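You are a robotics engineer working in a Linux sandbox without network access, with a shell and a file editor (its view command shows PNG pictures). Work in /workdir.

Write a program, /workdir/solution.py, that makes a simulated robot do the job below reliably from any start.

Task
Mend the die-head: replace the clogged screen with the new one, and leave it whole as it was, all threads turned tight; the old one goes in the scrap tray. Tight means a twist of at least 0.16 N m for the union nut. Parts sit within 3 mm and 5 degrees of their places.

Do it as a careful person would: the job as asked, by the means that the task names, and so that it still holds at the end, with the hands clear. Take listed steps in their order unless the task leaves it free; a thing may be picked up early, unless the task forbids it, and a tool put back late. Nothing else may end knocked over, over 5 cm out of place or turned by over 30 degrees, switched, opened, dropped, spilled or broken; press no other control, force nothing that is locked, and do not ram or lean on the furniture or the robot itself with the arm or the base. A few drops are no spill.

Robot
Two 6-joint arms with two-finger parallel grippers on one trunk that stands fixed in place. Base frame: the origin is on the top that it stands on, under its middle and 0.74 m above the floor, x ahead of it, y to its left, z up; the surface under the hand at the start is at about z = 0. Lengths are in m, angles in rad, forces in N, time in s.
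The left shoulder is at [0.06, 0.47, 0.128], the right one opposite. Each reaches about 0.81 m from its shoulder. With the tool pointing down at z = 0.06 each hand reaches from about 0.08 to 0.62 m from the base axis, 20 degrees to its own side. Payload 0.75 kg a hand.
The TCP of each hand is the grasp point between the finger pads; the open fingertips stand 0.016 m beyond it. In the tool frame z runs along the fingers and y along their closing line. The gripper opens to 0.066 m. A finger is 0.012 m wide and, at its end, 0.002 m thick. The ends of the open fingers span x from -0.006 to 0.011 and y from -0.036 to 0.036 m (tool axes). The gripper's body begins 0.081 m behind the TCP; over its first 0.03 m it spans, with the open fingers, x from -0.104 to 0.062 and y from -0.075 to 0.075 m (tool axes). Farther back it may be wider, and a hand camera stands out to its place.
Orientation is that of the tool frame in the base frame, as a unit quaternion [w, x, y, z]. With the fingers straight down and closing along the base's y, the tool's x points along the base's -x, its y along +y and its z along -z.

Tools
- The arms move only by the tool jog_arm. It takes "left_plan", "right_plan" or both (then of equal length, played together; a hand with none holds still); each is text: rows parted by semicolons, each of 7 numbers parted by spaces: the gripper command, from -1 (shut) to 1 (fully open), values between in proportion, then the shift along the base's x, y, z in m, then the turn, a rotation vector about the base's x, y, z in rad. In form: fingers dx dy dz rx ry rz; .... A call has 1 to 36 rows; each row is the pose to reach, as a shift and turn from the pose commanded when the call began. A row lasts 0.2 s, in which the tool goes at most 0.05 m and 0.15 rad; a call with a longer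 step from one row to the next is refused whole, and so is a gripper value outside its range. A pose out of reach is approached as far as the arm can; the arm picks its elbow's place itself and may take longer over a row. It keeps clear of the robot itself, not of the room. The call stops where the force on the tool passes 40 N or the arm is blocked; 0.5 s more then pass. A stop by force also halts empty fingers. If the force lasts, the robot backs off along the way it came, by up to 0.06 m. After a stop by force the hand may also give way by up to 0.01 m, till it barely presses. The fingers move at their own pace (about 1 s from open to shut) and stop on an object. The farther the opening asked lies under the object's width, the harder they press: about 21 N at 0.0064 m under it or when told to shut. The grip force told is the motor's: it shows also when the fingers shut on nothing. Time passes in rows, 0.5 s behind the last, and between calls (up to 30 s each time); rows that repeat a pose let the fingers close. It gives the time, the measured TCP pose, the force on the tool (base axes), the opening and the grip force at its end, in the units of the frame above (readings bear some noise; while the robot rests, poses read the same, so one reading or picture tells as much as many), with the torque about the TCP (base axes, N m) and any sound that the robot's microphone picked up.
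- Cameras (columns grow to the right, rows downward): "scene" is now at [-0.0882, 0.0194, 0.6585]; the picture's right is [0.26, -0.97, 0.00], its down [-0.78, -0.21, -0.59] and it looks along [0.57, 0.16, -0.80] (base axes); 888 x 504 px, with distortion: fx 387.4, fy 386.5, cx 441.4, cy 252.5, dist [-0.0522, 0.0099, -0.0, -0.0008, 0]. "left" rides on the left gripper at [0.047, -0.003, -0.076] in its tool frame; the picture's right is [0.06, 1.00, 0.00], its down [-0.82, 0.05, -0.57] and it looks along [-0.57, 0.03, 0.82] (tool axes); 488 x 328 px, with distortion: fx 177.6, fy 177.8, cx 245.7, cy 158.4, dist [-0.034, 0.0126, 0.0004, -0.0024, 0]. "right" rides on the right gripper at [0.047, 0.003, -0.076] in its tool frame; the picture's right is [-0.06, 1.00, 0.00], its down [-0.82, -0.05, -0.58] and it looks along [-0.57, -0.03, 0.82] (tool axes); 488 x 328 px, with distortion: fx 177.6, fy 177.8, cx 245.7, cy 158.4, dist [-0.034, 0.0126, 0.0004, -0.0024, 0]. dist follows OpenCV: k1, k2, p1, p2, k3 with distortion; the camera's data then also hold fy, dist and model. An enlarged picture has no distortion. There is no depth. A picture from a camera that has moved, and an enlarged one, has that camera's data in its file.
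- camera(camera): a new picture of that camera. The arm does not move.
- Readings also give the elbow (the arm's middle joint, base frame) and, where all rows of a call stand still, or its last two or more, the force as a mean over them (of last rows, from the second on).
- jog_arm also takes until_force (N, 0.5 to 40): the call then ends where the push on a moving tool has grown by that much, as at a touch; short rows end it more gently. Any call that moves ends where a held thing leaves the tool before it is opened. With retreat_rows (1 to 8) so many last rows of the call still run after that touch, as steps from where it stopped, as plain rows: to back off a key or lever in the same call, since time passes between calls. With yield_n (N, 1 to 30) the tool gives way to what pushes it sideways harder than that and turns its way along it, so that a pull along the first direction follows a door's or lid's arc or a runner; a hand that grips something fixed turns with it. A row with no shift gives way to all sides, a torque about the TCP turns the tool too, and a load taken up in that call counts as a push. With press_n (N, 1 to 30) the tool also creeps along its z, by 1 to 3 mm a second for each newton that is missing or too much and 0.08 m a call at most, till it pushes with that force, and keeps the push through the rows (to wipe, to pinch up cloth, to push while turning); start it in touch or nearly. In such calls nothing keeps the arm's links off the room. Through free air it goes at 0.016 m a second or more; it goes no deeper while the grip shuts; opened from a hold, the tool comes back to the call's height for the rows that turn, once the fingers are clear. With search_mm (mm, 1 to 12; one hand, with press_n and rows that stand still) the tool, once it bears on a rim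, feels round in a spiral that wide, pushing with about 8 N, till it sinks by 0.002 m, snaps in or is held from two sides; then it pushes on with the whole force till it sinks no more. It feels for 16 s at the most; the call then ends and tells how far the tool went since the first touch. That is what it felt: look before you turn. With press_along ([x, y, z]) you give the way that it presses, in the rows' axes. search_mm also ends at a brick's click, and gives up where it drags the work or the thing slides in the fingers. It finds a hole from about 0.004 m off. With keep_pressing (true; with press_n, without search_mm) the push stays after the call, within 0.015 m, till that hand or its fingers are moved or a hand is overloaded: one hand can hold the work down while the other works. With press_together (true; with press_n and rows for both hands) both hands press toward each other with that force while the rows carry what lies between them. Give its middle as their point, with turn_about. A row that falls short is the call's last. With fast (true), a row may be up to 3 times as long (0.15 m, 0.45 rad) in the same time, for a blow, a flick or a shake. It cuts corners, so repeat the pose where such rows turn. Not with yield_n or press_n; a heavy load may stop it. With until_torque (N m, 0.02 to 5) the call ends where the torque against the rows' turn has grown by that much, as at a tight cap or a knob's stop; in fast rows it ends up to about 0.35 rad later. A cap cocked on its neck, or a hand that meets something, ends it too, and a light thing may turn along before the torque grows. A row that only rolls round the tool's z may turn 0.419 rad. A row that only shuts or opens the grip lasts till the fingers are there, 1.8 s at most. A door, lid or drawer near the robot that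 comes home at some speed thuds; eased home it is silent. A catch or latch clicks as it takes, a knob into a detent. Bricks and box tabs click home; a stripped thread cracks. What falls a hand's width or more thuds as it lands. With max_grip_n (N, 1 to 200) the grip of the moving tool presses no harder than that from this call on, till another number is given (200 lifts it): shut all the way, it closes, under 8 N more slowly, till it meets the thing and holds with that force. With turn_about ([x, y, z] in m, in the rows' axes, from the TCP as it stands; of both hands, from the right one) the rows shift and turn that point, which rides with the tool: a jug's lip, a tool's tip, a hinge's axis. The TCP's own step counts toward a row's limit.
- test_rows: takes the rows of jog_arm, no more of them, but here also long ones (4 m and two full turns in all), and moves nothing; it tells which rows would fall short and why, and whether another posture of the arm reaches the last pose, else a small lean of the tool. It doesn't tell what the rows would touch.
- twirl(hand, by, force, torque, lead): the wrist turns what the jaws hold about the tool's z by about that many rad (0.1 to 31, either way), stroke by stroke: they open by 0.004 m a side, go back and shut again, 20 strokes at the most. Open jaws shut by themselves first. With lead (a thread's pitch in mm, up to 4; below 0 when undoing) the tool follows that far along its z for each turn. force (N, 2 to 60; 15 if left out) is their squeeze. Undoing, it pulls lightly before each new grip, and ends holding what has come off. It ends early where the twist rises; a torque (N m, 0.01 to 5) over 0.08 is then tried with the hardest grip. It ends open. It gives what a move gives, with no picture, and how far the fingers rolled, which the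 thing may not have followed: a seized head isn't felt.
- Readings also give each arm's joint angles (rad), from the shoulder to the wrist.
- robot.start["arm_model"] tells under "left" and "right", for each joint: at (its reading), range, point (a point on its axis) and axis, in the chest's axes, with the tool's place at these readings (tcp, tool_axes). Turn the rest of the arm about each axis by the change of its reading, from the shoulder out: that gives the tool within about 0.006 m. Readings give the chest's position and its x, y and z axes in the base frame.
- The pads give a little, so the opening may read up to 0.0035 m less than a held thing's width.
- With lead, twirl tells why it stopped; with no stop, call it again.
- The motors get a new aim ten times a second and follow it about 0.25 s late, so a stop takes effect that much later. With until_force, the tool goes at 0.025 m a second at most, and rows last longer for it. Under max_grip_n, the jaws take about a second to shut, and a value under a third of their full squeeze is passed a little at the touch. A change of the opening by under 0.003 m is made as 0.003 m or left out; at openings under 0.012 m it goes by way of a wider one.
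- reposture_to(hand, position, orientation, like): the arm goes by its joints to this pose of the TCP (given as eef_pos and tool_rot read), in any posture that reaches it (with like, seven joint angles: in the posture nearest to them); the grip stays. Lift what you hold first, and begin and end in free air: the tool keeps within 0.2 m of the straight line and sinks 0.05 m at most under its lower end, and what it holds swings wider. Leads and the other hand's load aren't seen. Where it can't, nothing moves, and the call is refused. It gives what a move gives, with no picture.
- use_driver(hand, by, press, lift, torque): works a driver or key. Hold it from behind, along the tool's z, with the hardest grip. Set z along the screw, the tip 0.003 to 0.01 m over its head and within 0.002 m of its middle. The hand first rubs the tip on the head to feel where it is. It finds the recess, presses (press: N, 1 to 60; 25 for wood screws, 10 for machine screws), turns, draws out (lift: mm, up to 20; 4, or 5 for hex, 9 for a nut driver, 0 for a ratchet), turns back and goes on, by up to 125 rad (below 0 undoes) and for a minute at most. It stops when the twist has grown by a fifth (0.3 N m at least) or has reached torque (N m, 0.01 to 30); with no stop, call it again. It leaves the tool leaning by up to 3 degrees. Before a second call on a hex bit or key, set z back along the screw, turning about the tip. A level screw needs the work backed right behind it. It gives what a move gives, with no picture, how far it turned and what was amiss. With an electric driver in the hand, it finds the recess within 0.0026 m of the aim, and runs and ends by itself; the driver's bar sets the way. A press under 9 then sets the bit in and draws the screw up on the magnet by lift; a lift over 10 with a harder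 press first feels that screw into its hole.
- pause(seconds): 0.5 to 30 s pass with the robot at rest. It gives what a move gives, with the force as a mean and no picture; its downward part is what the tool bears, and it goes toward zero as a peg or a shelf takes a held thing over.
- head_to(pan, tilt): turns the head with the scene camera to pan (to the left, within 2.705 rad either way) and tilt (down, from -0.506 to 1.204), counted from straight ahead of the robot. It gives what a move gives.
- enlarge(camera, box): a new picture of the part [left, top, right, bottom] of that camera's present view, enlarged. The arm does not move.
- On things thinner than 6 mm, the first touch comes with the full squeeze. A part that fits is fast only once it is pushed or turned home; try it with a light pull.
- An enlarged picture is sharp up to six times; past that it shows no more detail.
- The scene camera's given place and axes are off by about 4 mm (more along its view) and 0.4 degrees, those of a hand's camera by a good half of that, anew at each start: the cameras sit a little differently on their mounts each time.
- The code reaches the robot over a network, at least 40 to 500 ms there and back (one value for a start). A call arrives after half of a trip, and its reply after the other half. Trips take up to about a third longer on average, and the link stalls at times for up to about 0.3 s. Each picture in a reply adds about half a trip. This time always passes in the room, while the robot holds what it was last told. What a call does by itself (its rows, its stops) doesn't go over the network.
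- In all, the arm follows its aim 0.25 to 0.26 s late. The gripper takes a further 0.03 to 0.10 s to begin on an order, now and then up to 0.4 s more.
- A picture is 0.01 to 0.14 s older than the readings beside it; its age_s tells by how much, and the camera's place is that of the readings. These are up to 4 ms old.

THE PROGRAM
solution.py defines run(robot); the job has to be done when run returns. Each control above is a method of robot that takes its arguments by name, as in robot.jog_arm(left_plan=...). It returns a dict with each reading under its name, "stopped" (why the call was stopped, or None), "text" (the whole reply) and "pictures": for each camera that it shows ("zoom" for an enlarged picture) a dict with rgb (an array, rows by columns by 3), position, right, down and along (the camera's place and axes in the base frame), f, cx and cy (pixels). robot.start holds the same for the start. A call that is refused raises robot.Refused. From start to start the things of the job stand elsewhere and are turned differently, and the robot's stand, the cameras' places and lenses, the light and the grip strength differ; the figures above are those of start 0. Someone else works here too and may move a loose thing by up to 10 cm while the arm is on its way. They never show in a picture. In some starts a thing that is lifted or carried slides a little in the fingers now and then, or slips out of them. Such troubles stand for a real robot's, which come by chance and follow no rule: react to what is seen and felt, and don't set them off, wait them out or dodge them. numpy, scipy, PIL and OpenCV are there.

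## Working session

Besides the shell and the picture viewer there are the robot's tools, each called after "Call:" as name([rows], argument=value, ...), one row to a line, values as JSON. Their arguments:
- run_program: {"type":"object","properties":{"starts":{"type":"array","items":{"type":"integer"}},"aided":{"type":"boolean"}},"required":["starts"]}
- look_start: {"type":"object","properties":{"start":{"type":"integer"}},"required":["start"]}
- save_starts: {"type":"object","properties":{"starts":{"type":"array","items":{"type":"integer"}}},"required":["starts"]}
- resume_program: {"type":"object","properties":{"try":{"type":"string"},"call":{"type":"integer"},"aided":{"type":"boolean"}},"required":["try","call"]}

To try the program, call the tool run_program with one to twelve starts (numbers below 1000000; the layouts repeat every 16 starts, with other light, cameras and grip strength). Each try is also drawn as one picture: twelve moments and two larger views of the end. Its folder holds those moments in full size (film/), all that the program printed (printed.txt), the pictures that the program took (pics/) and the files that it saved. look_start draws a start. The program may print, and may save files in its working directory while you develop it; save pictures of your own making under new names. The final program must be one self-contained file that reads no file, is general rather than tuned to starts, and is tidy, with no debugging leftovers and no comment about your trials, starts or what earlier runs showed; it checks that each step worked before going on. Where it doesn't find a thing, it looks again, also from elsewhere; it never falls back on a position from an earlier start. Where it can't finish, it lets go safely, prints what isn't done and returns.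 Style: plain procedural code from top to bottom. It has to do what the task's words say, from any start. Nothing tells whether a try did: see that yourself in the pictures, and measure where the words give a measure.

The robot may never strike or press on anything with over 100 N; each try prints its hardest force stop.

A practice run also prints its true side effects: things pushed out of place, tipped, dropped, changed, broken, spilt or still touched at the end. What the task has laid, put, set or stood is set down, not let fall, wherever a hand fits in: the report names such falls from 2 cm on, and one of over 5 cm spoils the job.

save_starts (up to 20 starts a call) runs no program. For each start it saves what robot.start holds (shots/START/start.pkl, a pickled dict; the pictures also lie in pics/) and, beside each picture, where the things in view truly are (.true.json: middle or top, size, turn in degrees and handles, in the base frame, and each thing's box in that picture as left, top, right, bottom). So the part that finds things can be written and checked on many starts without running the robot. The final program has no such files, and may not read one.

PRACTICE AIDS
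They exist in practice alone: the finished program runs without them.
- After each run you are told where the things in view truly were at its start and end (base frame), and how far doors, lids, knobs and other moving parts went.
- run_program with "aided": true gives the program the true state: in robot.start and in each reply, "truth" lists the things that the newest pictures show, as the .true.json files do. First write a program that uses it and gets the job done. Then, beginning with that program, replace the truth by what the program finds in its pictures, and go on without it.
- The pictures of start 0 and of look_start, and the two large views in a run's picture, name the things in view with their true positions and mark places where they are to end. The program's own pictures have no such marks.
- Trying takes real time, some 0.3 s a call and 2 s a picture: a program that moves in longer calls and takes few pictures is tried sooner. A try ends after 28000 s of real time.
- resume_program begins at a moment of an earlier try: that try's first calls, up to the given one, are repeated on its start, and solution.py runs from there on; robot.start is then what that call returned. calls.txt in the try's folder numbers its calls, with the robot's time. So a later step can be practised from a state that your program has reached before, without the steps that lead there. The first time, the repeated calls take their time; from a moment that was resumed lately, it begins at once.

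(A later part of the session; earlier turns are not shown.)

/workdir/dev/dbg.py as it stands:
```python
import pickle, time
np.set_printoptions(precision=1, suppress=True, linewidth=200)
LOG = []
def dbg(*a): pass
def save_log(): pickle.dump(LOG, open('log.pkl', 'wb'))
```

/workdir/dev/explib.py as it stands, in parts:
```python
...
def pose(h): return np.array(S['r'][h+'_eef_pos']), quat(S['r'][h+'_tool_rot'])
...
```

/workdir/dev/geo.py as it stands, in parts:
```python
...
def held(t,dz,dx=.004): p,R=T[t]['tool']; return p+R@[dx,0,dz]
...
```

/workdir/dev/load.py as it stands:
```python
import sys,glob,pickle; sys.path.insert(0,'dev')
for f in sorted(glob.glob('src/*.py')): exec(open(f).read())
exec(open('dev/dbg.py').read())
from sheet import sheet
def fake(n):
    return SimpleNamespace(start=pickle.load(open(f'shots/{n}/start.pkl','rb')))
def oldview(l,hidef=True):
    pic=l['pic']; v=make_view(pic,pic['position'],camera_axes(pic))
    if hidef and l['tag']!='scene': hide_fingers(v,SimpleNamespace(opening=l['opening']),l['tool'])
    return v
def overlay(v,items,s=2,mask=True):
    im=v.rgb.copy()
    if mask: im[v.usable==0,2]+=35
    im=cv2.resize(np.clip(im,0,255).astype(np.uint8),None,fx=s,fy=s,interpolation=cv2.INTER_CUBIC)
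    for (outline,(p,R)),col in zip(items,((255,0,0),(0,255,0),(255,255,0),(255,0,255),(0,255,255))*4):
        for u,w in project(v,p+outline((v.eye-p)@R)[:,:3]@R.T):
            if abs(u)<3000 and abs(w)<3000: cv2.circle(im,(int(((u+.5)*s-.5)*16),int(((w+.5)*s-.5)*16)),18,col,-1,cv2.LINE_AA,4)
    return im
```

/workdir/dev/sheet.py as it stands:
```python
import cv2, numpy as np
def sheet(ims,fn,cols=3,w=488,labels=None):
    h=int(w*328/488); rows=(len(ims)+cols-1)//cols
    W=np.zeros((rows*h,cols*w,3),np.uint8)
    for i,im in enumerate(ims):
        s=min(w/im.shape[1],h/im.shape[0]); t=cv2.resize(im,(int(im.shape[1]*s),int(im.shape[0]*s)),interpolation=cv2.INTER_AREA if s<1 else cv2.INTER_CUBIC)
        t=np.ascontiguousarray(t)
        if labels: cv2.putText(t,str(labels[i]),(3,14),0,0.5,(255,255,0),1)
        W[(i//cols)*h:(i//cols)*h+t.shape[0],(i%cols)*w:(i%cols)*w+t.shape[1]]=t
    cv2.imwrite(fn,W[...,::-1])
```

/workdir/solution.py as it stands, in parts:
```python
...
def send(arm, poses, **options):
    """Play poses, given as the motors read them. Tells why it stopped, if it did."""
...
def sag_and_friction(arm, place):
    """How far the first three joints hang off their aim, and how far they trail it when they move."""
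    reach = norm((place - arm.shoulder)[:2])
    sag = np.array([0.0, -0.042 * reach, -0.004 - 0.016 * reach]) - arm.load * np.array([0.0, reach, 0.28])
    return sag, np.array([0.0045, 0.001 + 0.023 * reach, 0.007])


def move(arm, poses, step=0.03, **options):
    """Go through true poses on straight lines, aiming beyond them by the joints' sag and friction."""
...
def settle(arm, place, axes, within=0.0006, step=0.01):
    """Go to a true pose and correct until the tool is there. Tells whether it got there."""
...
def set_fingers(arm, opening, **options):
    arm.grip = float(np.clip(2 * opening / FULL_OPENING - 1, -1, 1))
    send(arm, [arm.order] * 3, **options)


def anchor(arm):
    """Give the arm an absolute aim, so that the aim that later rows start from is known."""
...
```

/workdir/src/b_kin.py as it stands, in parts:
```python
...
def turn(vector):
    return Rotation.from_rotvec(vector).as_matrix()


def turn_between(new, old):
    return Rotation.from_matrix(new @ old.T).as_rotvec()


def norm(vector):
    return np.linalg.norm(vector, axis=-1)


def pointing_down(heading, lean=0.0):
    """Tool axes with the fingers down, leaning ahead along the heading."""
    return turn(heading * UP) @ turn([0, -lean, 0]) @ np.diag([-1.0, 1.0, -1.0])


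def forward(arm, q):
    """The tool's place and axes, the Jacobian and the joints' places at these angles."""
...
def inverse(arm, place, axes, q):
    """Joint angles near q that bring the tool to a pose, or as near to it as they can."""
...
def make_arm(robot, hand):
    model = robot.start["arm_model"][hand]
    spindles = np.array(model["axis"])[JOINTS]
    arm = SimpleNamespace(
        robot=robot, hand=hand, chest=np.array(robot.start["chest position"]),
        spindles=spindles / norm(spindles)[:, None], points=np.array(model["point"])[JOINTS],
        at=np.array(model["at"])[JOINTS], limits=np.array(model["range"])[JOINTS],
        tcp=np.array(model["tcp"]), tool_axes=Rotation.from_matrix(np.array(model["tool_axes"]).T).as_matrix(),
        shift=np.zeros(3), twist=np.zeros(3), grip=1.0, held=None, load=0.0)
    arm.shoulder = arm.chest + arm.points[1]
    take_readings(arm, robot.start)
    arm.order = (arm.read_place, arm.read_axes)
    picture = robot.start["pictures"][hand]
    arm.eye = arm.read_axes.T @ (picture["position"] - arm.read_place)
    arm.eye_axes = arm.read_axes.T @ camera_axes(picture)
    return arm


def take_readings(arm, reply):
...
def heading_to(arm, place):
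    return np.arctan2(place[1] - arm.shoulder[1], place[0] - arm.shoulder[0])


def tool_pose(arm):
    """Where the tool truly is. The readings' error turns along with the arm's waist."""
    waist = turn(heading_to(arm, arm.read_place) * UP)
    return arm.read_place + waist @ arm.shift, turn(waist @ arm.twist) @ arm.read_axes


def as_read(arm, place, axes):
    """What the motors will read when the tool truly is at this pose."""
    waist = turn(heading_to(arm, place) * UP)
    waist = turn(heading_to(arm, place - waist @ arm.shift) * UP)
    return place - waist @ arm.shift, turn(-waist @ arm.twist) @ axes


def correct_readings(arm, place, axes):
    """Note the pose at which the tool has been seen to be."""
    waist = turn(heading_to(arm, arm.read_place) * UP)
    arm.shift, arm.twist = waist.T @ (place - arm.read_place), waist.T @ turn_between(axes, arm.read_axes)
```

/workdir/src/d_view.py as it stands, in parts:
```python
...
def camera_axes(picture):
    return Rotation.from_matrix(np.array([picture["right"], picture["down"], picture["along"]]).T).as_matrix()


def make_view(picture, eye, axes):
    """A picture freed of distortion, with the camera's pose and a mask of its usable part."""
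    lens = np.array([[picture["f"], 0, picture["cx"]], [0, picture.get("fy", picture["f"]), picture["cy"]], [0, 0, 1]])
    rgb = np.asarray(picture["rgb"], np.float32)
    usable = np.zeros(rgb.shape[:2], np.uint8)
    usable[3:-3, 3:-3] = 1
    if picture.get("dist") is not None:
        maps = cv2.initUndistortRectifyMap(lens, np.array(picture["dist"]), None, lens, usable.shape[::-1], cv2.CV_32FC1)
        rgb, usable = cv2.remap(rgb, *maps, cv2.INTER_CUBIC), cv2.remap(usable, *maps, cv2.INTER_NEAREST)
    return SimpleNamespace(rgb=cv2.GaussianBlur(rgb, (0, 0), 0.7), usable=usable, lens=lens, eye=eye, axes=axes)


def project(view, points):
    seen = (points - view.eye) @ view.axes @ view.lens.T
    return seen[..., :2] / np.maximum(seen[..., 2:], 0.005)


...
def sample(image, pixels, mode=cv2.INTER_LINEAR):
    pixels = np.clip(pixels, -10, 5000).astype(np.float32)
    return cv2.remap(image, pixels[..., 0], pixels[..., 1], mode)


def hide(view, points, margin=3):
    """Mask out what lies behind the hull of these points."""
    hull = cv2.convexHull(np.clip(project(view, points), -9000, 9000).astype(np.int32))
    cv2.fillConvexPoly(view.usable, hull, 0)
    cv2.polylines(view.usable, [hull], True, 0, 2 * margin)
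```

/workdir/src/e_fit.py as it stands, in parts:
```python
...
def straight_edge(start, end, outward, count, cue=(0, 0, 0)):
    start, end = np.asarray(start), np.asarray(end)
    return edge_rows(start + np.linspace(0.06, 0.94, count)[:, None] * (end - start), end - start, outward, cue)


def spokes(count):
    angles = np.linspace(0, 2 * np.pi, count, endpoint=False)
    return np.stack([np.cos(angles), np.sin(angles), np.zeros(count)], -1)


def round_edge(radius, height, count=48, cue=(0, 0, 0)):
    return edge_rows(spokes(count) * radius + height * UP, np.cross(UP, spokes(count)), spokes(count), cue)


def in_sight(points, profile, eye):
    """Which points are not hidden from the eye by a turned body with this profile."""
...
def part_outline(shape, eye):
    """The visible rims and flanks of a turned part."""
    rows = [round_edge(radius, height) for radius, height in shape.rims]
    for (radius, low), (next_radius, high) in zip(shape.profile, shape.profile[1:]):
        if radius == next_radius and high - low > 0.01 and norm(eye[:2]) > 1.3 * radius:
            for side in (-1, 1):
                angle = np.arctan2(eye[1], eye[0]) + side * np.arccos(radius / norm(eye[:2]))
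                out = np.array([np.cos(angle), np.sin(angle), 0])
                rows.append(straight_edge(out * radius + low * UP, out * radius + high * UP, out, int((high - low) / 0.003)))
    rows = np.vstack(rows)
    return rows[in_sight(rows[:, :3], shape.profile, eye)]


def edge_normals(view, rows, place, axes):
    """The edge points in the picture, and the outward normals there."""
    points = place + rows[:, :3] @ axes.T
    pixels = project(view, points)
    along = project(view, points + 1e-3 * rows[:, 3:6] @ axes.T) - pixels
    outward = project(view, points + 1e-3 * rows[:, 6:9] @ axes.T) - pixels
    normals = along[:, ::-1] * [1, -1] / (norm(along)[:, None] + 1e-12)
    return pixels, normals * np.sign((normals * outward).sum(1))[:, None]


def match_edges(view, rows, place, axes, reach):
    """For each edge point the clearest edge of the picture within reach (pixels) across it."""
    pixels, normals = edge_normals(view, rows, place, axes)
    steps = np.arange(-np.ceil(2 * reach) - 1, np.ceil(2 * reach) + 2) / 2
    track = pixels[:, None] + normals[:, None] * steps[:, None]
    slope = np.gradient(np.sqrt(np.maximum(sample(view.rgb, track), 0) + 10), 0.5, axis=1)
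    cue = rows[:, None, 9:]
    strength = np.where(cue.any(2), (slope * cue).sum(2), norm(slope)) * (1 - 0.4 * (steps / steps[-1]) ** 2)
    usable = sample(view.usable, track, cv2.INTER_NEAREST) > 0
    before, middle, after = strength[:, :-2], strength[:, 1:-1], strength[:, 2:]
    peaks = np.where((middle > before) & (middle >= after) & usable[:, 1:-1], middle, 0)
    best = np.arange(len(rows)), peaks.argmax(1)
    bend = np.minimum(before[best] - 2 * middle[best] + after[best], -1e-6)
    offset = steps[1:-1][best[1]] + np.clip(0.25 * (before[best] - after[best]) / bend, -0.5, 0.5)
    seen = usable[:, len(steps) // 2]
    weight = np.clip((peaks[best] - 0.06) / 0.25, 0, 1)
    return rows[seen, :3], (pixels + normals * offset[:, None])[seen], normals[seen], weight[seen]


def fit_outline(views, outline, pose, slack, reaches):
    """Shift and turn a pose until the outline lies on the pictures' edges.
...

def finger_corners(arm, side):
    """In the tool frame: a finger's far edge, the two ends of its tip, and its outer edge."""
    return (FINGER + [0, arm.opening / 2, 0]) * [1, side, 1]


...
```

View /workdir/my/a.png

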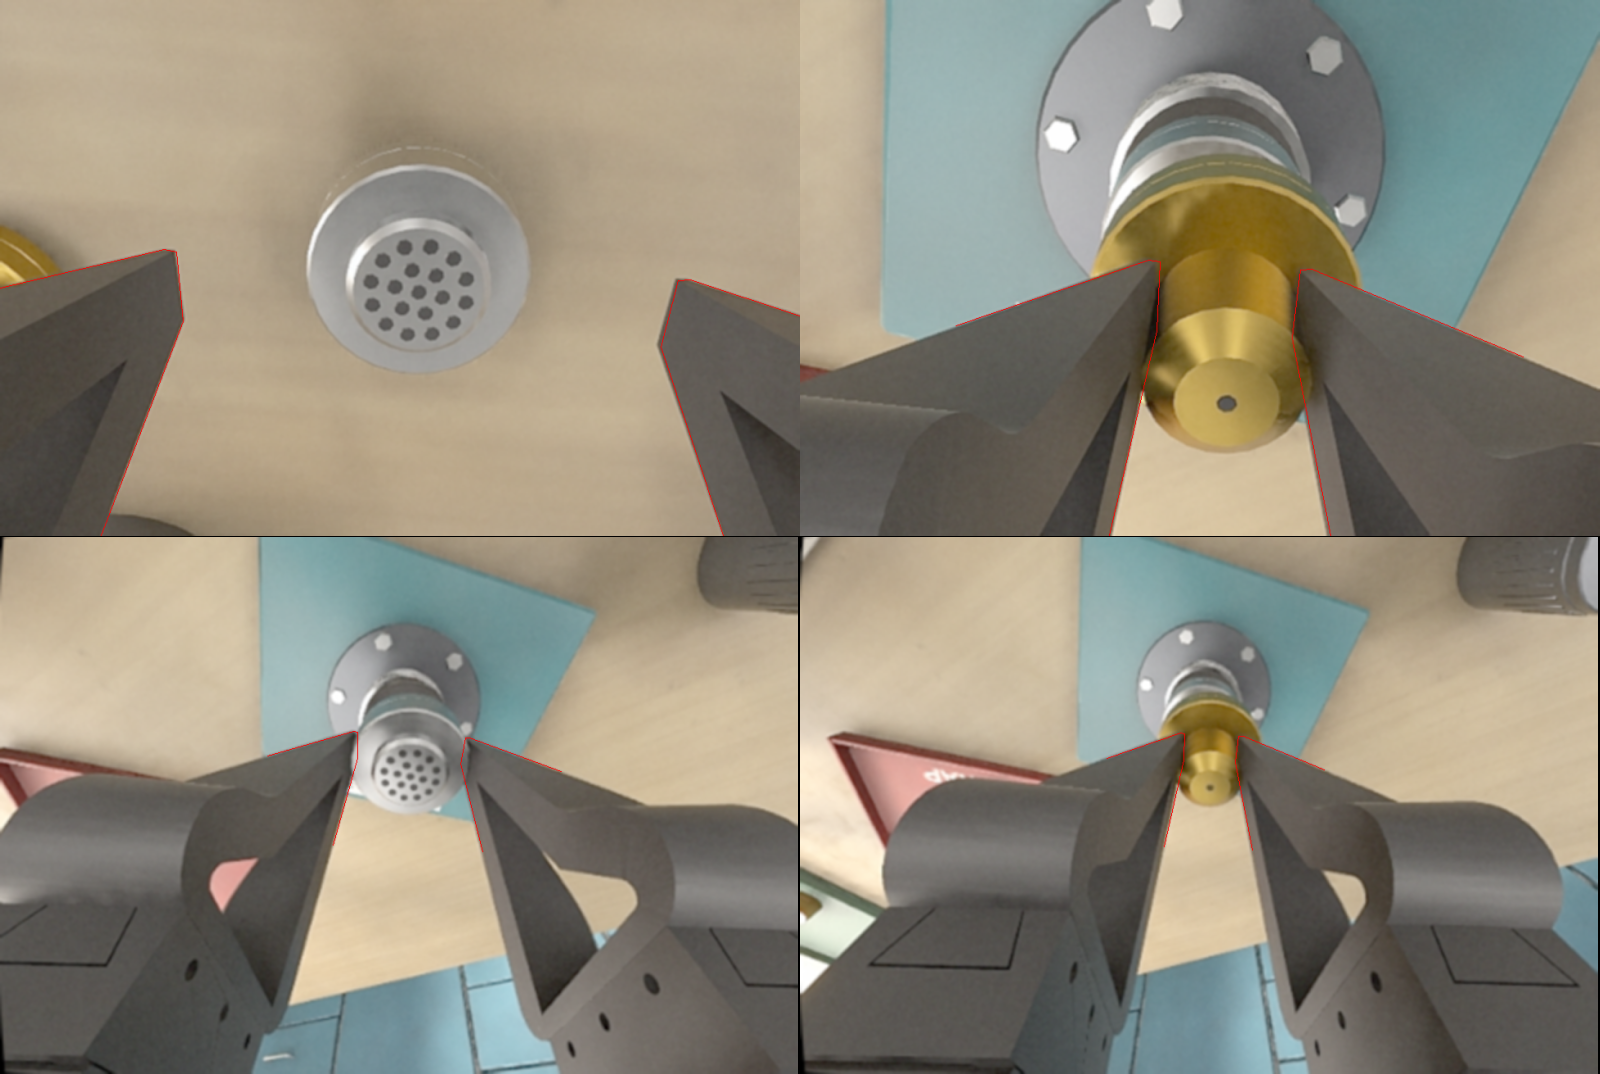

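```bash
cd /workdir && cp -r src dev/src_old && cat > src/a_head.py <<'E'
"""Change the screen of the die-head.

From the bottom up the die-head is: stand, screen, breaker plate, strand die, and the
union nut over them all. The left hand takes it apart and puts it together; the right
hand fetches the new screen. The arms' own readings are some degrees and millimetres
off, so every grip and every placing is aimed by fitting outlines to the hand's pictures.
"""
from types import SimpleNamespace

import cv2
import numpy as np
from scipy.spatial.transform import Rotation

UP = np.array([0.0, 0.0, 1.0])
LEVEL = np.eye(3)

JOINTS = [0, 1, 3, 4, 5, 6]
FULL_OPENING = 0.066
PINCH = np.array([0.0043, 0.0, 0.016])  # the point between the fingertips, in the tool frame
FINGER = np.array([[-0.0139, 0.0038, -0.014], [-0.0004, -0.0003, 0.016], [0.0094, -0.0003, 0.016],
                   [0.0094, 0.001, 0.016], [0.0148, 0.0171, -0.014]])
CLOSE_UP = [98, 0, 392, 198]

# Turned parts, as (radius, height) from the foot up.
DISC = SimpleNamespace(
    profile=[(0.019, 0), (0.019, 0.0152), (0.0182, 0.016), (0.012, 0.016), (0.012, 0.0198), (0.0108, 0.021)],
    grip_height=0.005, width=0.038, weight=1.4)
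DIE = SimpleNamespace(
    profile=[(0.019, 0), (0.019, 0.0112), (0.0182, 0.012), (0.01, 0.012), (0.01, 0.03), (0.006, 0.034)],
    grip_height=0.017, width=0.02, weight=1.4)
NUT = SimpleNamespace(
    profile=[(0.027, 0), (0.027, 0.061), (0.0262, 0.062), (0.0106, 0.062)],
    grip_height=0.045, width=0.055, weight=5.5)


E
python3 - <<'E'
import re
s=open('src/b_kin.py').read()
s=s.replace("shift=np.zeros(3), twist=np.zeros(3), grip","rise=0.0, twist=np.zeros(3), grip")
s=s[:s.index("def tool_pose")]+'''def tool_pose(arm):
    """Where the tool is, with its true height and tilt. The tilt's error turns with the waist."""
    waist = turn(heading_to(arm, arm.read_place) * UP)
    return arm.read_place + arm.rise * UP, turn(waist @ arm.twist) @ arm.read_axes


def as_read(arm, place, axes):
    """What the motors will read when the tool is at this pose."""
    waist = turn(heading_to(arm, place) * UP)
    return place - arm.rise * UP, turn(-waist @ arm.twist) @ axes


def to_tool(arm, pose):
    place, axes = tool_pose(arm)
    return (pose[0] - place) @ axes, axes.T @ pose[1]


def from_tool(arm, pose):
    place, axes = tool_pose(arm)
    return place + axes @ pose[0], axes @ pose[1]


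'''
open('src/b_kin.py','w').write(s)
s=open('src/e_fit.py').read()
s=s.replace("for radius, height in shape.rims]","for radius, height in shape.profile]")
s=s[:s.index("def finger_corners")]
s=s.replace('''def edge_normals(''','''def slab_outline(half, height, bevel, cue, eye):
    """The outermost edges of an oblong slab, as seen from the eye."""
    rows = []
    for out, (reach, length) in zip(spokes(4), [half, half[::-1]] * 2):
        edges = [(reach, bevel), (reach, height - bevel), (reach - bevel, height)]
        reach, level = max(edges, key=lambda edge: (edge[0] - eye @ out) / (eye[2] - edge[1]))
        middle, along = out * reach + level * UP, np.cross(UP, out) * length
        rows.append(straight_edge(middle - along, middle + along, out, 30, cue))
    return np.vstack(rows)


def stand_outline(eye):
    flange = round_edge(0.04, FZ, 60, (-0.6, 0.6, 0.5))
    flange[flange[:, 6:9] @ eye > 0.04, 2] = 0.012
    rows = np.vstack([slab_outline((0.075, 0.065), 0.012, 0.0015, (0.85, -0.1, -0.5), eye), flange])
    return rows[in_sight(rows[:, :3], [(0.022, 0.012), (0.022, 0.08)], eye)]


def finger_corners(arm, side):
    """In the tool frame: a finger's far edge, the corners of its tip, and its outer edge."""
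    return (FINGER + [0, arm.opening / 2, 0]) * [1, side, 1]


def finger_outline(arm):
    rows = []
    for side in (-1, 1):
        corners = finger_corners(arm, side)
        for first, out in ((0, [-1, -side, 0]), (1, [0, -side, 1]), (3, [1, 0, 1])):
            rows.append(straight_edge(corners[first], corners[first + 1], out, 15, (0.58, 0.58, 0.58)))
    return np.vstack(rows)


def edge_normals(''')
open('src/e_fit.py','w').write(s)
E
cat > src/f_sight.py <<'E'
# ---------------------------------------------------------------- looking with a hand's camera

def look(arm, box=CLOSE_UP):
    if box is None:
        picture = arm.robot.camera(camera=arm.hand)["pictures"][arm.hand]
    else:
        picture = arm.robot.enlarge(camera=arm.hand, box=box)["pictures"]["zoom"]
    return make_view(picture, *from_tool(arm, (arm.eye, arm.eye_axes)))


def past_the_hand(arm, view):
    """The view with the fingers and what they hold masked out."""
    view = SimpleNamespace(**{**vars(view), "usable": view.usable.copy()})
    place, axes = tool_pose(arm)
    for side in (-1, 1):
        rays = place + finger_corners(arm, side) @ axes.T - view.eye
        rays /= rays @ view.axes[:, 2:]
        rays[[0, -1]] += 8 * (rays[[0, -1]] - rays[[1, -2]])
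        hide(view, view.eye + rays)
    if arm.held:
        foot, axes = from_tool(arm, arm.hold)
        hide(view, foot + np.vstack([round_edge(*rim)[:, :3] for rim in arm.held.shape.profile]) @ axes.T, 5)
    return view


E
cat > dev/t1.py <<'E'
exec(open('dev/load.py').read())
np.set_printoptions(precision=2)
L=pickle.load(open('runs/010_start2/log.pkl','rb'))+pickle.load(open('runs/011_start2/log.pkl','rb'))
T={l['tag']:l for l in L}
def tool_pose(a): return a.tool
def V(t):
    l=T[t]; a=SimpleNamespace(tool=l['tool'],opening=l['opening'],held=None); v=make_view(l['pic'],l['pic']['position'],camera_axes(l['pic'])); return a,v
for t in ('platefreez','screenfreez','barez','platefree','nutfree','stack','stackz','dieabovez'):
    a,v=V(t); (p,R),s=fit_outline([v],lambda e:finger_outline(a),(a.tool[0]+a.tool[1]@[.003,-.003,.003],a.tool[1]),[.01]*3+[1e-5]*3,[.1,.05,.02,.01,.005])
    print(t,(p-a.tool[0])@a.tool[1]*1e3,'%.2f'%s)
c=np.array([.4385,.2493,0]); R0=turn(np.radians(49)*UP)
for FZ in (.016,.018,.02):
  print(FZ)
  for t in ('stack','dieabove','diearound','plateabove','platearound','screenaround','bare','barez'):
    a,v=V(t); (p,R),s=fit_outline([past_the_hand(a,v)],stand_outline,(c+[.01,-.01,0],R0),[.03]*3+[.1]*3,[.15,.08,.04,.02,.01,.005])
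    print(t,(p-c)*1e3,np.degrees(turn_between(R,R0)),'%.2f'%s)
E
python3 dev/t1.py
```

```text
platefreez [ 0.07 -0.21  0.4 ] 0.91
screenfreez [ 0.05 -0.22  0.45] 0.91
barez [ 0.06 -0.29  0.51] 0.93
platefree [ 0.2  -0.39  0.01] 0.99
nutfree [ 0.21 -0.4  -0.06] 1.00
stack [ 0.19 -0.4   0.02] 0.98
stackz [ 0.08 -0.23  0.38] 0.92
dieabovez [ 0.07 -0.23  0.4 ] 0.92
0.016
stack [-0.78 -0.19 -0.21] [ 0.23 -0.27 -0.11] 0.97
dieabove [-0.35 -0.78  0.2 ] [ 0.31 -0.29  0.04] 0.97
diearound [ 0.26  0.09 -0.1 ] [ 0.57 -0.28  0.28] 0.95
plateabove [ 0.04  0.09 -0.03] [ 0.04 -0.12 -0.05] 0.96
platearound [ 17.69 -18.21  -1.71] [ 2.89 -1.58 -0.07] 0.42
screenaround [ 0.85 -0.63 -0.72] [ 0.49 -0.21 -0.16] 0.76
bare [-0.98  0.48  0.21] [ 0.02  0.31 -0.4 ] 0.96
barez [0.36 0.02 0.65] [ 0.28  0.09 -0.03] 0.97
0.018
stack [-0.81 -0.26 -0.34] [ 0.39 -0.47 -0.09] 0.97
dieabove [-0.37 -0.85  0.1 ] [ 0.44 -0.41  0.07] 0.98
diearound [ 0.23 -0.03 -0.22] [ 0.78 -0.43  0.31] 0.97
plateabove [ 0.03 -0.01 -0.15] [ 0.21 -0.23  0.  ] 0.97
platearound [ 17.06 -15.78  -1.29] [0.87 0.2  0.  ] 0.40
screenaround [ 5.13 -6.57 -1.33] [ 2.58 -1.91 -0.11] 0.41
bare [-1.02  0.35  0.05] [ 0.25  0.19 -0.36] 0.98
barez [0.4  0.04 0.53] [0.3  0.22 0.  ] 0.93
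0.02
stack [-0.79 -0.28 -0.48] [ 0.41 -0.49 -0.07] 0.98
dieabove [-0.36 -0.88  0.  ] [ 0.52 -0.44  0.08] 0.97
diearound [ 0.27 -0.02 -0.27] [ 0.8  -0.34  0.33] 0.95
plateabove [ 0.07  0.04 -0.21] [ 0.17 -0.13  0.02] 0.94
platearound [ 17.3  -18.4   -1.81] [ 3.53 -2.07 -0.03] 0.39
screenaround [ 5.15 -7.46 -1.41] [ 3.37 -2.68 -0.09] 0.41
bare [-0.98  0.39 -0.01] [ 0.19  0.28 -0.35] 0.95
barez [0.41 0.09 0.57] [ 0.24  0.31 -0.  ] 0.79
```

```bash
cd /workdir && sed -i 's/round_edge(0.04, FZ, 60/round_edge(0.04, 0.016, 60/' src/e_fit.py && cat >> src/e_fit.py <<'E'
def likely_places(view, outline, pose, radius, grain, count):
    """The places on the pose's level, within a radius, where the outline best lies on edges."""
    place, axes = pose
    blur = max(0.5, 0.5 * grain * view.lens[0, 0] / norm(place - view.eye))
    tones = cv2.GaussianBlur(view.tones, (0, 0), blur)
    slopes = [np.gradient(tones, axis=axis) * np.hypot(blur, 1.2) for axis in (1, 0)]
    tiles = int(np.ceil(radius / grain / 10))
    steps = (np.arange(20 * tiles) - 10 * tiles) * grain
    places = place + np.stack(np.meshgrid(steps, steps, [0.0], indexing="ij"), -1)[:, :, 0]
    score = np.zeros(places.shape[:2], np.float32)
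    for row, column in np.ndindex(tiles, tiles):
        tile = np.s_[20 * row:20 * row + 20, 20 * column:20 * column + 20]
        spots = places[tile].reshape(-1, 3)
        rows = outline((view.eye - spots.mean(0)) @ axes)
        nx, ny = edge_normals(view, rows, spots.mean(0), axes)[1].T[:, :, None]
        pixels = project(view, spots[:, None] + rows[:, :3] @ axes.T)
        gx, gy = (sample(slope, pixels) for slope in slopes)
        across, along = gx * nx + gy * ny, gx * ny - gy * nx
        strength = np.where(rows[:, 9:].any(1), (across * rows[:, 9:]).sum(2), norm(across)) - 2 * norm(along)
        usable = sample(view.usable, pixels, cv2.INTER_NEAREST)
        borne = (np.clip(strength / 0.25, 0, 1) * usable).sum(1) / np.maximum(usable.sum(1), 0.6 * len(rows))
        score[tile] = borne.reshape(20, 20)
    score[norm(places - place) > radius] = 0
    peaks = (score == cv2.dilate(score, np.ones((5, 5)))) & (score > 0)
    return places[peaks][np.argsort(-score[peaks])[:count]]


E
python3 - <<'E'
s=open('/workdir/src/e_fit.py').read()
s=s.replace("np.gradient(np.sqrt(np.maximum(sample(view.rgb, track), 0) + 10), 0.5, axis=1)","np.gradient(sample(view.tones, track), 0.5, axis=1)")
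open('/workdir/src/e_fit.py','w').write(s)
s=open('/workdir/src/d_view.py').read()
s=s.replace('''    return SimpleNamespace(rgb=cv2.GaussianBlur(rgb, (0, 0), 0.7), usable''','''    rgb = np.maximum(cv2.GaussianBlur(rgb, (0, 0), 0.7), 0)
    return SimpleNamespace(rgb=rgb, tones=np.sqrt(rgb + 10), usable''')
open('/workdir/src/d_view.py','w').write(s)
E
cat > dev/t1.py <<'E'
exec(open('dev/load.py').read())
np.set_printoptions(precision=2)
L=pickle.load(open('runs/010_start2/log.pkl','rb'))+pickle.load(open('runs/011_start2/log.pkl','rb'))
T={l['tag']:l for l in L}
def tool_pose(a): return a.tool
def V(t):
    l=T[t]; a=SimpleNamespace(tool=l['tool'],opening=l['opening'],held=None); v=make_view(l['pic'],l['pic']['position'],camera_axes(l['pic'])); return a,v
c=np.array([.4385,.2493,0]); R0=turn(np.radians(49)*UP); rng=np.random.default_rng(0)
for t in ('stack','dieabove','diearound','plateabove','platearound','screenaround','bare','barez','nutheld','nutup'):
    a,v=V(t); v=past_the_hand(a,v); R1=turn(rng.normal(0,.05,3))@R0; t0=time.time()
    F=[fit_outline([v],stand_outline,(p,R1),[.03]*3+[.1]*3,[.06,.04,.02,.01,.005]) for p in likely_places(v,stand_outline,(c+rng.normal(0,.02,3)*[1,1,.2],R1),.12,.004,3)]
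    (p,R),s=max(F,key=lambda f:f[1])
    print(t,(p-c)*1e3,np.degrees(turn_between(R,R0)),np.array([f[1] for f in F]),'%.2f'%(time.time()-t0))
for t,S,p0 in (('platefree',DISC,[.346,.486,0]),('platefreez',DISC,[.346,.486,0]),('plateside',DISC,[.346,.486,0]),('screenfree',DISC,[.395,.566,0]),('screenfreez',DISC,[.395,.566,0]),('diefree',DIE,[.366,.402,0]),('diefreez',DIE,[.366,.402,0]),('nutfree',NUT,[.446,.423,0]),('nutfreez',NUT,[.446,.423,0]),('nutdown',NUT,[.446,.423,0]),('platefree',NUT,[.446,.423,0])):
    a,v=V(t); ol=lambda e:part_outline(S,e); t0=time.time()
    F=[fit_outline([v],ol,(p,LEVEL),[.005]*3+[.015,.015,1e-4],[.02,.012,.008,.005,.003]) for p in likely_places(v,ol,(p0+rng.normal(0,.03,3)*[1,1,.05],LEVEL),.12,.0015,5)]
    (p,R),s=max(F,key=lambda f:f[1])
    print(t,(p-p0)*1e3,np.degrees(R[:2,2]),np.array([f[1] for f in F]),np.array([norm(f[0][0]-p) for f in F])*1e3,'%.2f'%(time.time()-t0))
E
python3 dev/t1.py
```

```text
stack [-0.79 -0.19 -0.18] [ 0.28 -0.32 -0.1 ] [0.97 0.4  0.22] 0.14
dieabove [-0.36 -0.78  0.25] [ 0.32 -0.29  0.05] [0.97 0.36 0.39] 0.13
diearound [ 0.26  0.1  -0.06] [ 0.53 -0.3   0.27] [0.95 0.46 0.34] 0.13
plateabove [0.04 0.09 0.03] [ 0.03 -0.14 -0.04] [0.96 0.42 0.31] 0.13
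platearound [-0.44 -0.42 -0.77] [0.57 0.02 0.13] [0.94 0.48 0.35] 0.13
screenaround [ 0.55 -0.14 -0.63] [ 0.35 -0.06  0.02] [0.96 0.54 0.26] 0.12
bare [-0.99  0.48  0.22] [ 0.01  0.29 -0.41] [0.96 0.57 0.26] 0.12
barez [0.35 0.02 0.66] [ 0.28  0.08 -0.04] [0.97 0.57 0.4 ] 0.13
nutheld [-0.64 -0.05  0.15] [ 0.   -0.12 -0.18] [0.94 0.45 0.41] 0.12
nutup [-2.38 -0.77 -0.95] [-0.19 -0.54 -1.34] [0.71 0.4  0.3 ] 0.12
platefree [ 2.31 -6.09 -1.56] [ 0.04 -0.07] [0.76 0.53 0.31 0.31 0.34] [ 0.    8.54 78.19 79.64 82.88] 0.88
platefreez [ 2.4  -5.65 -2.63] [ 0.05 -0.65] [0.76 0.26 0.29 0.23 0.23] [ 0.    8.5   8.83 73.15 78.48] 0.88
plateside [ 3.11 -5.87 -1.64] [ 0.19 -0.27] [0.72 0.46 0.45 0.46 0.43] [ 0.   17.29 22.5  18.58 12.24] 0.78
screenfree [ 3.48 -6.89 -2.02] [-0.37 -0.13] [0.74 0.73 0.29 0.36 0.25] [ 0.   92.89 85.63 76.78 74.75] 0.85
screenfreez [ 3.33 -6.59 -2.66] [-0.18 -0.36] [0.8  0.18 0.17 0.17 0.2 ] [ 0.   64.96 68.25 75.56 78.76] 0.89
diefree [-0.33 -3.37 -1.76] [-0.46 -0.13] [0.81 0.38 0.39 0.37 0.39] [  0.   108.38  66.    97.94 104.06] 0.87
diefreez [-0.14 -3.02 -2.27] [-0.67 -0.44] [0.85 0.22 0.21 0.24 0.16] [ 0.   58.53 52.63 54.29 43.78] 0.90
nutfree [ 0.09 -5.04  0.18] [-0.36  0.02] [0.92 0.44 0.45 0.43 0.28] [  0.   125.4  111.   116.8   14.66] 0.73
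nutfreez [ 0.11 -4.69  0.24] [-0.56 -0.12] [0.71 0.23 0.2  0.17 0.19] [ 0.   54.67 17.08 69.65 16.45] 0.75
nutdown [-2.12 -5.15  1.12] [0.39 0.86] [0.54 0.27 0.3  0.24 0.33] [  0.   105.39 136.47  53.85  51.67] 0.68
platefree [ 2.87 -4.95 -3.2 ] [-0.05 -0.49] [0.66 0.37 0.38 0.35 0.38] [ 0.   70.3  11.19 13.99 81.21] 0.72
```

```bash
cd /workdir && ls shots/0 shots/0/* pics | head -20; python3 - <<'E'
import json,glob,numpy as np
fs=sorted(glob.glob('pics/*.true.json'))+sorted(glob.glob('shots/*/pics/*scene*.true.json'))
print(fs[:5])
for n in range(16):
    T={}
    for f in glob.glob(f'shots/{n}/pics/*.true.json'):
        d=json.load(open(f)); d=d if isinstance(d,list) else d.get('things',d)
        for t in d:
            T[t['name']]=t
    if n==0: print(T)
    def c(k): return np.array(T[k]['centre'][:2]) if k in T else np.full(2,np.nan)
    L=np.array([.06,.47]);R=L*[1,-1]
    print(n,'stand',c('die head stand'),'%.3f'%np.linalg.norm(c('die head stand')-L),'scrap',c('scrap tray'),'%.3f'%np.linalg.norm(c('scrap tray')-L),'new',c('new screen'),'%.3f'%np.linalg.norm(c('new screen')-R),'leaf',c('die head leaflet'),T.get('die head leaflet',{}).get('yaw'))
E
```

```text
shots/0/start.pkl

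pics:

shots/0:
pics
start.pkl

shots/0/pics:
000_left.json
000_left.png
000_left.true.json
000_right.json
000_right.png
000_right.true.json
000_scene.json
000_scene.png
000_scene.true.json
['shots/0/pics/000_scene.true.json', 'shots/1/pics/000_scene.true.json', 'shots/10/pics/000_scene.true.json', 'shots/11/pics/000_scene.true.json', 'shots/12/pics/000_scene.true.json']
{'die head stand': {'name': 'die head stand', 'centre': [0.523, 0.289, 0.02], 'size': [0.15, 0.13, 0.039], 'yaw': 82.0, 'tilt': 0, 'foot_top_z': [0.0, 0.039], 'box': [113, 173, 133, 192]}, 'new screen': {'name': 'new screen', 'centre': [0.583, -0.304, 0.015], 'size': [0.038, 0.038, 0.021], 'yaw': -24.0, 'tilt': 0, 'foot_top_z': [0.004, 0.025]}, 'strand die': {'name': 'strand die', 'centre': [0.523, 0.289, 0.083], 'size': [0.038, 0.038, 0.034], 'yaw': 82.0, 'tilt': 0, 'foot_top_z': [0.066, 0.1], 'box': [84, 203, 96, 212]}, 'union nut': {'name': 'union nut', 'centre': [0.523, 0.289, 0.053], 'size': [0.055, 0.055, 0.062], 'yaw': 82.0, 'tilt': 0, 'foot_top_z': [0.022, 0.084], 'box': [81, 186, 118, 212]}, 'scrap tray': {'name': 'scrap tray', 'centre': [0.53, -0.018, 0.006], 'size': [0.16, 0.2, 0.012], 'yaw': -139.0, 'tilt': 0, 'foot_top_z': [0.0, 0.012], 'box': [29, 202, 41, 210]}, 'die head leaflet': {'name': 'die head leaflet', 'centre': [0.197, 0.076, 0.133], 'size': [0.42, 0.193, 0.265], 'yaw': 96.0, 'tilt': 0, 'foot_top_z': [0.0, 0.265], 'box': [-24, -22, 67, 108]}, 'spares tray': {'name': 'spares tray', 'centre': [0.579, -0.27, 0.006], 'size': [0.16, 0.2, 0.012], 'yaw': 85.0, 'tilt': 0, 'foot_top_z': [0.0, 0.012]}}
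0 stand [0.523 0.289] 0.497 scrap [ 0.53  -0.018] 0.678 new [ 0.583 -0.304] 0.549 leaf [0.197 0.076] 96.0
1 stand [0.497 0.202] 0.513 scrap [ 0.577 -0.031] 0.720 new [ 0.608 -0.293] 0.576 leaf [0.203 0.026] 99.0
2 stand [0.44  0.249] 0.440 scrap [0.477 0.007] 0.623 new [ 0.438 -0.222] 0.452 leaf [0.191 0.109] 93.0
3 stand [0.537 0.226] 0.536 scrap [0.568 0.01 ] 0.685 new [nan nan] nan leaf [0.201 0.08 ] 82.0
4 stand [0.557 0.259] 0.540 scrap [0.574 0.019] 0.684 new [ 0.565 -0.187] 0.579 leaf [0.206 0.019] 93.0
5 stand [0.566 0.267] 0.545 scrap [0.541 0.013] 0.663 new [ 0.535 -0.197] 0.548 leaf [0.215 0.103] 99.0
6 stand [0.451 0.231] 0.458 scrap [ 0.546 -0.035] 0.701 new [ 0.497 -0.313] 0.464 leaf [ 0.193 -0.047] 84.0
7 stand [0.464 0.301] 0.438 scrap [0.45  0.043] 0.578 new [ 0.557 -0.224] 0.555 leaf [0.208 0.106] 86.0
8 stand [0.451 0.244] 0.452 scrap [0.515 0.027] 0.635 new [ 0.57  -0.236] 0.561 leaf [0.224 0.069] 101.0
9 stand [0.422 0.257] 0.420 scrap [0.496 0.015] 0.630 new [ 0.512 -0.3  ] 0.483 leaf [0.208 0.015] 89.0
10 stand [0.416 0.205] 0.444 scrap [ 0.528 -0.019] 0.677 new [ 0.417 -0.283] 0.403 leaf [ 0.158 -0.061] 90.0
11 stand [0.468 0.244] 0.466 scrap [ 0.493 -0.012] 0.648 new [ 0.572 -0.274] 0.548 leaf [0.191 0.014] 92.0
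12 stand [0.494 0.258] 0.483 scrap [ 0.515 -0.002] 0.656 new [ 0.445 -0.255] 0.441 leaf [ 0.217 -0.044] 100.0Traceback (most recent call last):
  File "<stdin>", line 13, in <module>
  File "<stdin>", line 11, in c
KeyError: 'centre'
```

```bash
cd /workdir && cat >> src/e_fit.py <<'E'
def best_fit(view, outline, poses, slack, reach):
    """The best fit from among several first guesses, and its support."""
    reaches = np.geomspace(reach, 0.004, 5)
    fits = [fit_outline([view], outline, pose, slack, reaches) for pose in poses]
    return max(fits, key=lambda fit: fit[1], default=(None, 0.0))


E
cat > src/f_sight.py <<'E'
# ---------------------------------------------------------------- looking with a hand's camera

def look(arm, box=CLOSE_UP):
    """A view in the tool frame."""
    if box is None:
        picture = arm.robot.camera(camera=arm.hand)["pictures"][arm.hand]
    else:
        picture = arm.robot.enlarge(camera=arm.hand, box=box)["pictures"]["zoom"]
    dev_look(arm, picture)  # DEV
    return make_view(picture, arm.eye, arm.eye_axes)


def past_the_hand(arm, view):
    """The view with the fingers and what they hold masked out."""
    view = SimpleNamespace(**{**vars(view), "usable": view.usable.copy()})
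    for side in (-1, 1):
        rays = finger_corners(arm, side) - view.eye
        rays /= rays @ view.axes[:, 2:]
        rays[[0, -1]] += 8 * (rays[[0, -1]] - rays[[1, -2]])
        hide(view, view.eye + rays)
    if arm.held:
        rims = np.vstack([round_edge(*rim)[:, :3] for rim in arm.held.shape.profile])
        hide(view, arm.hold[0] + rims @ arm.hold[1].T, 5)
    return view


def sight_fingers(arm):
    """Find where the camera truly sits from the fingers in its picture."""
    rows = finger_outline(arm)
    guesses = [(np.array([x, y, 0]), LEVEL) for x in (-0.003, 0.003) for y in (-0.003, 0.003)]
    pose, support = best_fit(look(arm), lambda eye: rows, guesses, [0.01] * 3 + [1e-5] * 3, 0.08)
    dbg("fingers", arm.hand, pose[0] * 1000, round(support, 2))  # DEV
    if support > 0.6:
        arm.eye = arm.eye - pose[0]
    return support > 0.6


def sight_slab(arm, view, slab, radius=0.015):
    """Find the stand or a tray. As it lies flat on the table, it also tells the hand's height and tilt."""
    view = past_the_hand(arm, view)
    pose = to_tool(arm, (slab.place, slab.axes))
    guesses = [(place, pose[1]) for place in likely_places(view, slab.outline, pose, radius, 0.004, 3)]
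    pose, support = best_fit(view, slab.outline, guesses, [0.03] * 3 + [arm.doubt] * 2 + [0.1], 0.06)
    if support < 0.65:
        dbg("no slab", slab.name, support)  # DEV
        return False
    waist = turn(heading_to(arm, arm.read_place) * UP)
    righting = turn(np.cross(from_tool(arm, pose)[1][:, 2], UP) @ waist)
    arm.twist, arm.doubt = turn_between(righting @ turn(arm.twist), LEVEL), 0.01
    arm.rise -= from_tool(arm, pose)[0][2]
    slab.place, slab.axes = from_tool(arm, pose)
    dbg("  slab", slab.place * 1000, "rise %.1f" % (arm.rise * 1000), np.degrees(arm.twist), round(support, 2))  # DEV
    return True


def sight_part(arm, view, part, radius):
    """Find a part that stands near where it was last seen."""
    outline = partial(part_outline, part.shape)
    pose = to_tool(arm, (part.place, LEVEL))
    guesses = [(place, pose[1]) for place in likely_places(view, outline, pose, radius, 0.0015, 5)]
    pose, support = best_fit(view, outline, guesses, [0.005] * 3 + [0.015, 0.015, 1e-4], 0.02)
    if support < 0.5:
        dbg("no part", part.name, support)  # DEV
        return False
    part.place = from_tool(arm, pose)[0]
    dbg("  part", part.name, part.place * 1000, round(support, 2))  # DEV
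    return True


def sight_held(arm, view):
    """Find how the held part sits between the fingers, in which it may have slid or swung."""
    foot, axes = arm.hold
    guesses = [(PINCH + turn([0, swing, 0]) @ (foot - PINCH - slide * axes[:, 2]), turn([0, swing, 0]) @ axes)
               for swing in (0, -0.1, 0.1) for slide in (0, 0.004)]
    pose, support = best_fit(view, partial(part_outline, arm.held.shape), guesses, [0.005] * 3 + [0.06, 0.06, 1e-4], 0.025)
    dbg("  held", pose[0] * 1000, np.degrees(pose[1][:2, 2]), round(support, 2))  # DEV
    if support < 0.4:
        return False
    arm.hold = pose
    return True


E
sed -i 's/^from types import/from functools import partial\nfrom types import/' src/a_head.py
sed -i 's/twist=np.zeros(3), grip=1.0, held=None,/twist=np.zeros(3), doubt=0.1, grip=1.0, held=None, hold=None,/' src/b_kin.py
sed -i 's/grip_height=0.005/grip_height=0.006/' src/a_head.py
cat > dev/dbg.py <<'E'
import pickle, time
np.set_printoptions(precision=1, suppress=True, linewidth=200)
LOG = []
TRUTH = {}
NOTES = []
CALLS = [0]
def dbg(*a): NOTES.append('[%d] ' % CALLS[0] + ' '.join(str(x) for x in a))
def save_log():
    pickle.dump(LOG, open('log.pkl', 'wb')); open('notes.txt', 'w').write('\n'.join(NOTES) + '\n')
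def plain(x): return SimpleNamespace(**{k: v for k, v in vars(x).items() if k not in ('robot', 'reply', 'outline')})
def dev_look(arm, picture): LOG.append(dict(call=CALLS[0], pic=dict(picture), arm=pickle.loads(pickle.dumps(plain(arm))), truth=dict(TRUTH)))
def tr(*names):
    dbg('    truth', [(n, t.get('centre'), t.get('yaw'), t.get('tilt')) for n, t in TRUTH.items() if any(k in n for k in names)])
def st(arm, tag):
    r = arm.reply; h = arm.hand
    dbg(tag, 't', r['t'], 'p', tool_pose(arm)[0] * 1e3, 'tilt', np.degrees(tool_pose(arm)[1][:2, 2]), 'F', r[h + '_contact_force'], 'T', r[h + '_torque'], 'open', arm.opening, r[h + '_gripper_force'], 'lag', (inverse(arm, *arm.order, arm.q) - arm.q) * 1e3, r['stopped'], [l for l in r['text'].split('\n') if not l.startswith(('left_', 'right_', 'chest', 'head', 't:', 'left joints', 'right joints'))])
class Spy:
    def __init__(s, robot):
        s.robot = robot; s.start = robot.start; s.Refused = robot.Refused
        for t in robot.start.get('truth') or []: TRUTH[t['name']] = t
    def __getattr__(s, name):
        def call(**k):
            CALLS[0] += 1
            r = getattr(s.robot, name)(**k)
            for t in r.get('truth') or []: TRUTH[t['name']] = t
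            odd = [l for l in r['text'].split('\n') if 'sound' in l.lower() or 'heard' in l.lower()]
            if r.get('stopped') or odd: dbg('!!', name, r.get('stopped'), odd)
            return r
        return call
def keep(name, **k): pickle.dump({n: plain(v) for n, v in k.items()}, open(name + '.pkl', 'wb')); dbg('KEPT', name)
E
cat > dev/e8.py <<'E'
def grip_pose(foot, axes, height): return foot + height * UP - axes @ PINCH, axes
def travel(arm, place, axes, z):
    p, R = tool_pose(arm)
    move(arm, [(np.r_[p[:2], z], R)], .015); move(arm, [(np.r_[place[:2], z], axes), (place, axes)], .03)
def pick(arm, part, z):
    R = pointing_down(heading_to(arm, part.place)); top = part.shape.profile[-1][1]
    travel(arm, *grip_pose(part.place, R, top + .04), z); sight_part(arm, look(arm, None), part, .04)
    for h, tol in ((top + .005, .003), (part.shape.grip_height, .001)):
        for k in range(4):
            settle(arm, *grip_pose(part.place, R, h), tol * .8); sight_part(arm, look(arm), part, .008)
            e = grip_pose(part.place, R, h)[0] - tool_pose(arm)[0]; dbg('pick err', e * 1e3)
            if norm(e[:2]) < tol and abs(e[2]) < 2 * tol: break
    arm.hold = to_tool(arm, (part.place, LEVEL)); dbg('expected', arm.hold[0] * 1e3); set_fingers(arm, 0); arm.held = part; arm.load = part.shape.weight; st(arm, 'shut')
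    p, R = tool_pose(arm); move(arm, [(p + .03 * UP, R)], .006); st(arm, 'up'); sight_held(arm, look(arm)); tr(part.name)
def carry_pose(arm, foot):
    R = pointing_down(heading_to(arm, foot)); z = (R @ arm.hold[1])[:, 2]; R = turn(np.cross(z, UP)) @ R
    return foot - R @ arm.hold[0], R
def release(arm):
    arm.load = 0; arm.held = None
    send(arm, [forward(arm, arm.q + sag_and_friction(arm, arm.read_place)[0])[:2]] * 2); st(arm, 'relaxed')
    set_fingers(arm, arm.opening + .012); st(arm, 'open')
def insert(arm, stand, seat, z, hs=(.02, .009)):
    part = arm.held
    travel(arm, *carry_pose(arm, stand.place + (seat + hs[0] + .01) * UP), z)
    def see():
        v = look(arm); sight_held(arm, v); sight_slab(arm, v, stand); f, A = from_tool(arm, arm.hold); e = f - stand.place - seat * UP
        dbg('ins err', e * 1e3, np.degrees(A[:2, 2])); tr(part.name, 'stand'); return e
    see()
    for h in hs:
        for k in range(4):
            settle(arm, *carry_pose(arm, stand.place + (seat + h) * UP), .0006)
            if norm(see()[:2]) < (.0008 if h < .015 else .002): break
    move(arm, [carry_pose(arm, stand.place + (seat - .003) * UP)], .002); st(arm, 'in'); see()
    release(arm); p, R = tool_pose(arm); move(arm, [(p + .04 * UP, R)], .008); set_fingers(arm, 1); look(arm); tr(part.name, 'stand')
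def run(robot):
    robot = Spy(robot); CALLS[0] = 183
    arm = make_arm(SimpleNamespace(start=pickle.load(open('/workdir/shots/2/start.pkl', 'rb'))), 'left'); arm.robot = robot
    take_readings(arm, robot.pause(seconds=.5)); anchor(arm)
    stand = SimpleNamespace(name='stand', place=np.array([.4385, .2493, 0]), axes=turn(np.radians(49) * UP), outline=stand_outline)
    P = {n: SimpleNamespace(name=n, shape=s, place=np.array(p)) for n, s, p in (('clogged', DISC, [.395, .566, 0]), ('plate', DISC, [.346, .486, 0]), ('strand die', DIE, [.366, .402, 0]), ('nut', NUT, [.446, .425, 0]))}
    try:
        sight_fingers(arm); sight_slab(arm, look(arm, None), stand, .05); sight_slab(arm, look(arm), stand)
        for n, seat, z in (('clogged', .034, .11), ('plate', .05, .11), ('strand die', .066, .13)):
            pick(arm, P[n], z); insert(arm, stand, seat, z)
        keep('stack', arm=arm, stand=stand, nut=P['nut'])
    finally: save_log()
E
cat src/*.py dev/dbg.py dev/e8.py > solution.py; python3 -c "import solution"
```

```text
(no output)
```

Call:
resume_program(try="011_start2", call=183, aided=true)

```text
start 2: the program ran to its end; ended at 448 s after 119 calls; force stops 0; side effects: none; picture: runs/013_start2/film.png
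truly, at the start (base frame, m): die head stand middle [0.44, 0.249, 0.02], turned 49.0 degrees; new screen middle [0.438, -0.222, 0.015], turned 7.0 degrees; strand die middle [0.44, 0.249, 0.083], turned 49.0 degrees; union nut middle [0.44, 0.249, 0.053], turned 49.0 degrees; scrap tray top [0.477, 0.007, 0.004], turned -131.0 degrees; die head leaflet middle [0.191, 0.109, 0.133], turned 93.0 degrees; scrap tray middle [0.477, 0.007, 0.006], turned -131.0 degrees; spares tray middle [0.489, -0.246, 0.006], turned 96.0 degrees
truly, at the end (base frame, m): die head stand middle [0.439, 0.249, 0.02], turned 49.0 degrees; new screen middle [0.438, -0.222, 0.015], turned 7.0 degrees; breaker plate middle [0.439, 0.249, 0.061], turned 49.0 degrees; strand die middle [0.439, 0.25, 0.083], turned 46.0 degrees; union nut middle [0.446, 0.425, 0.031], turned -174.0 degrees; clogged screen middle [0.439, 0.249, 0.045], turned 49.0 degrees; scrap tray top [0.477, 0.007, 0.004], turned -131.0 degrees; die head leaflet middle [0.191, 0.109, 0.133], turned 93.0 degrees; scrap tray middle [0.477, 0.007, 0.006], turned -131.0 degrees; spares tray middle [0.489, -0.246, 0.006], turned 96.0 degrees
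```

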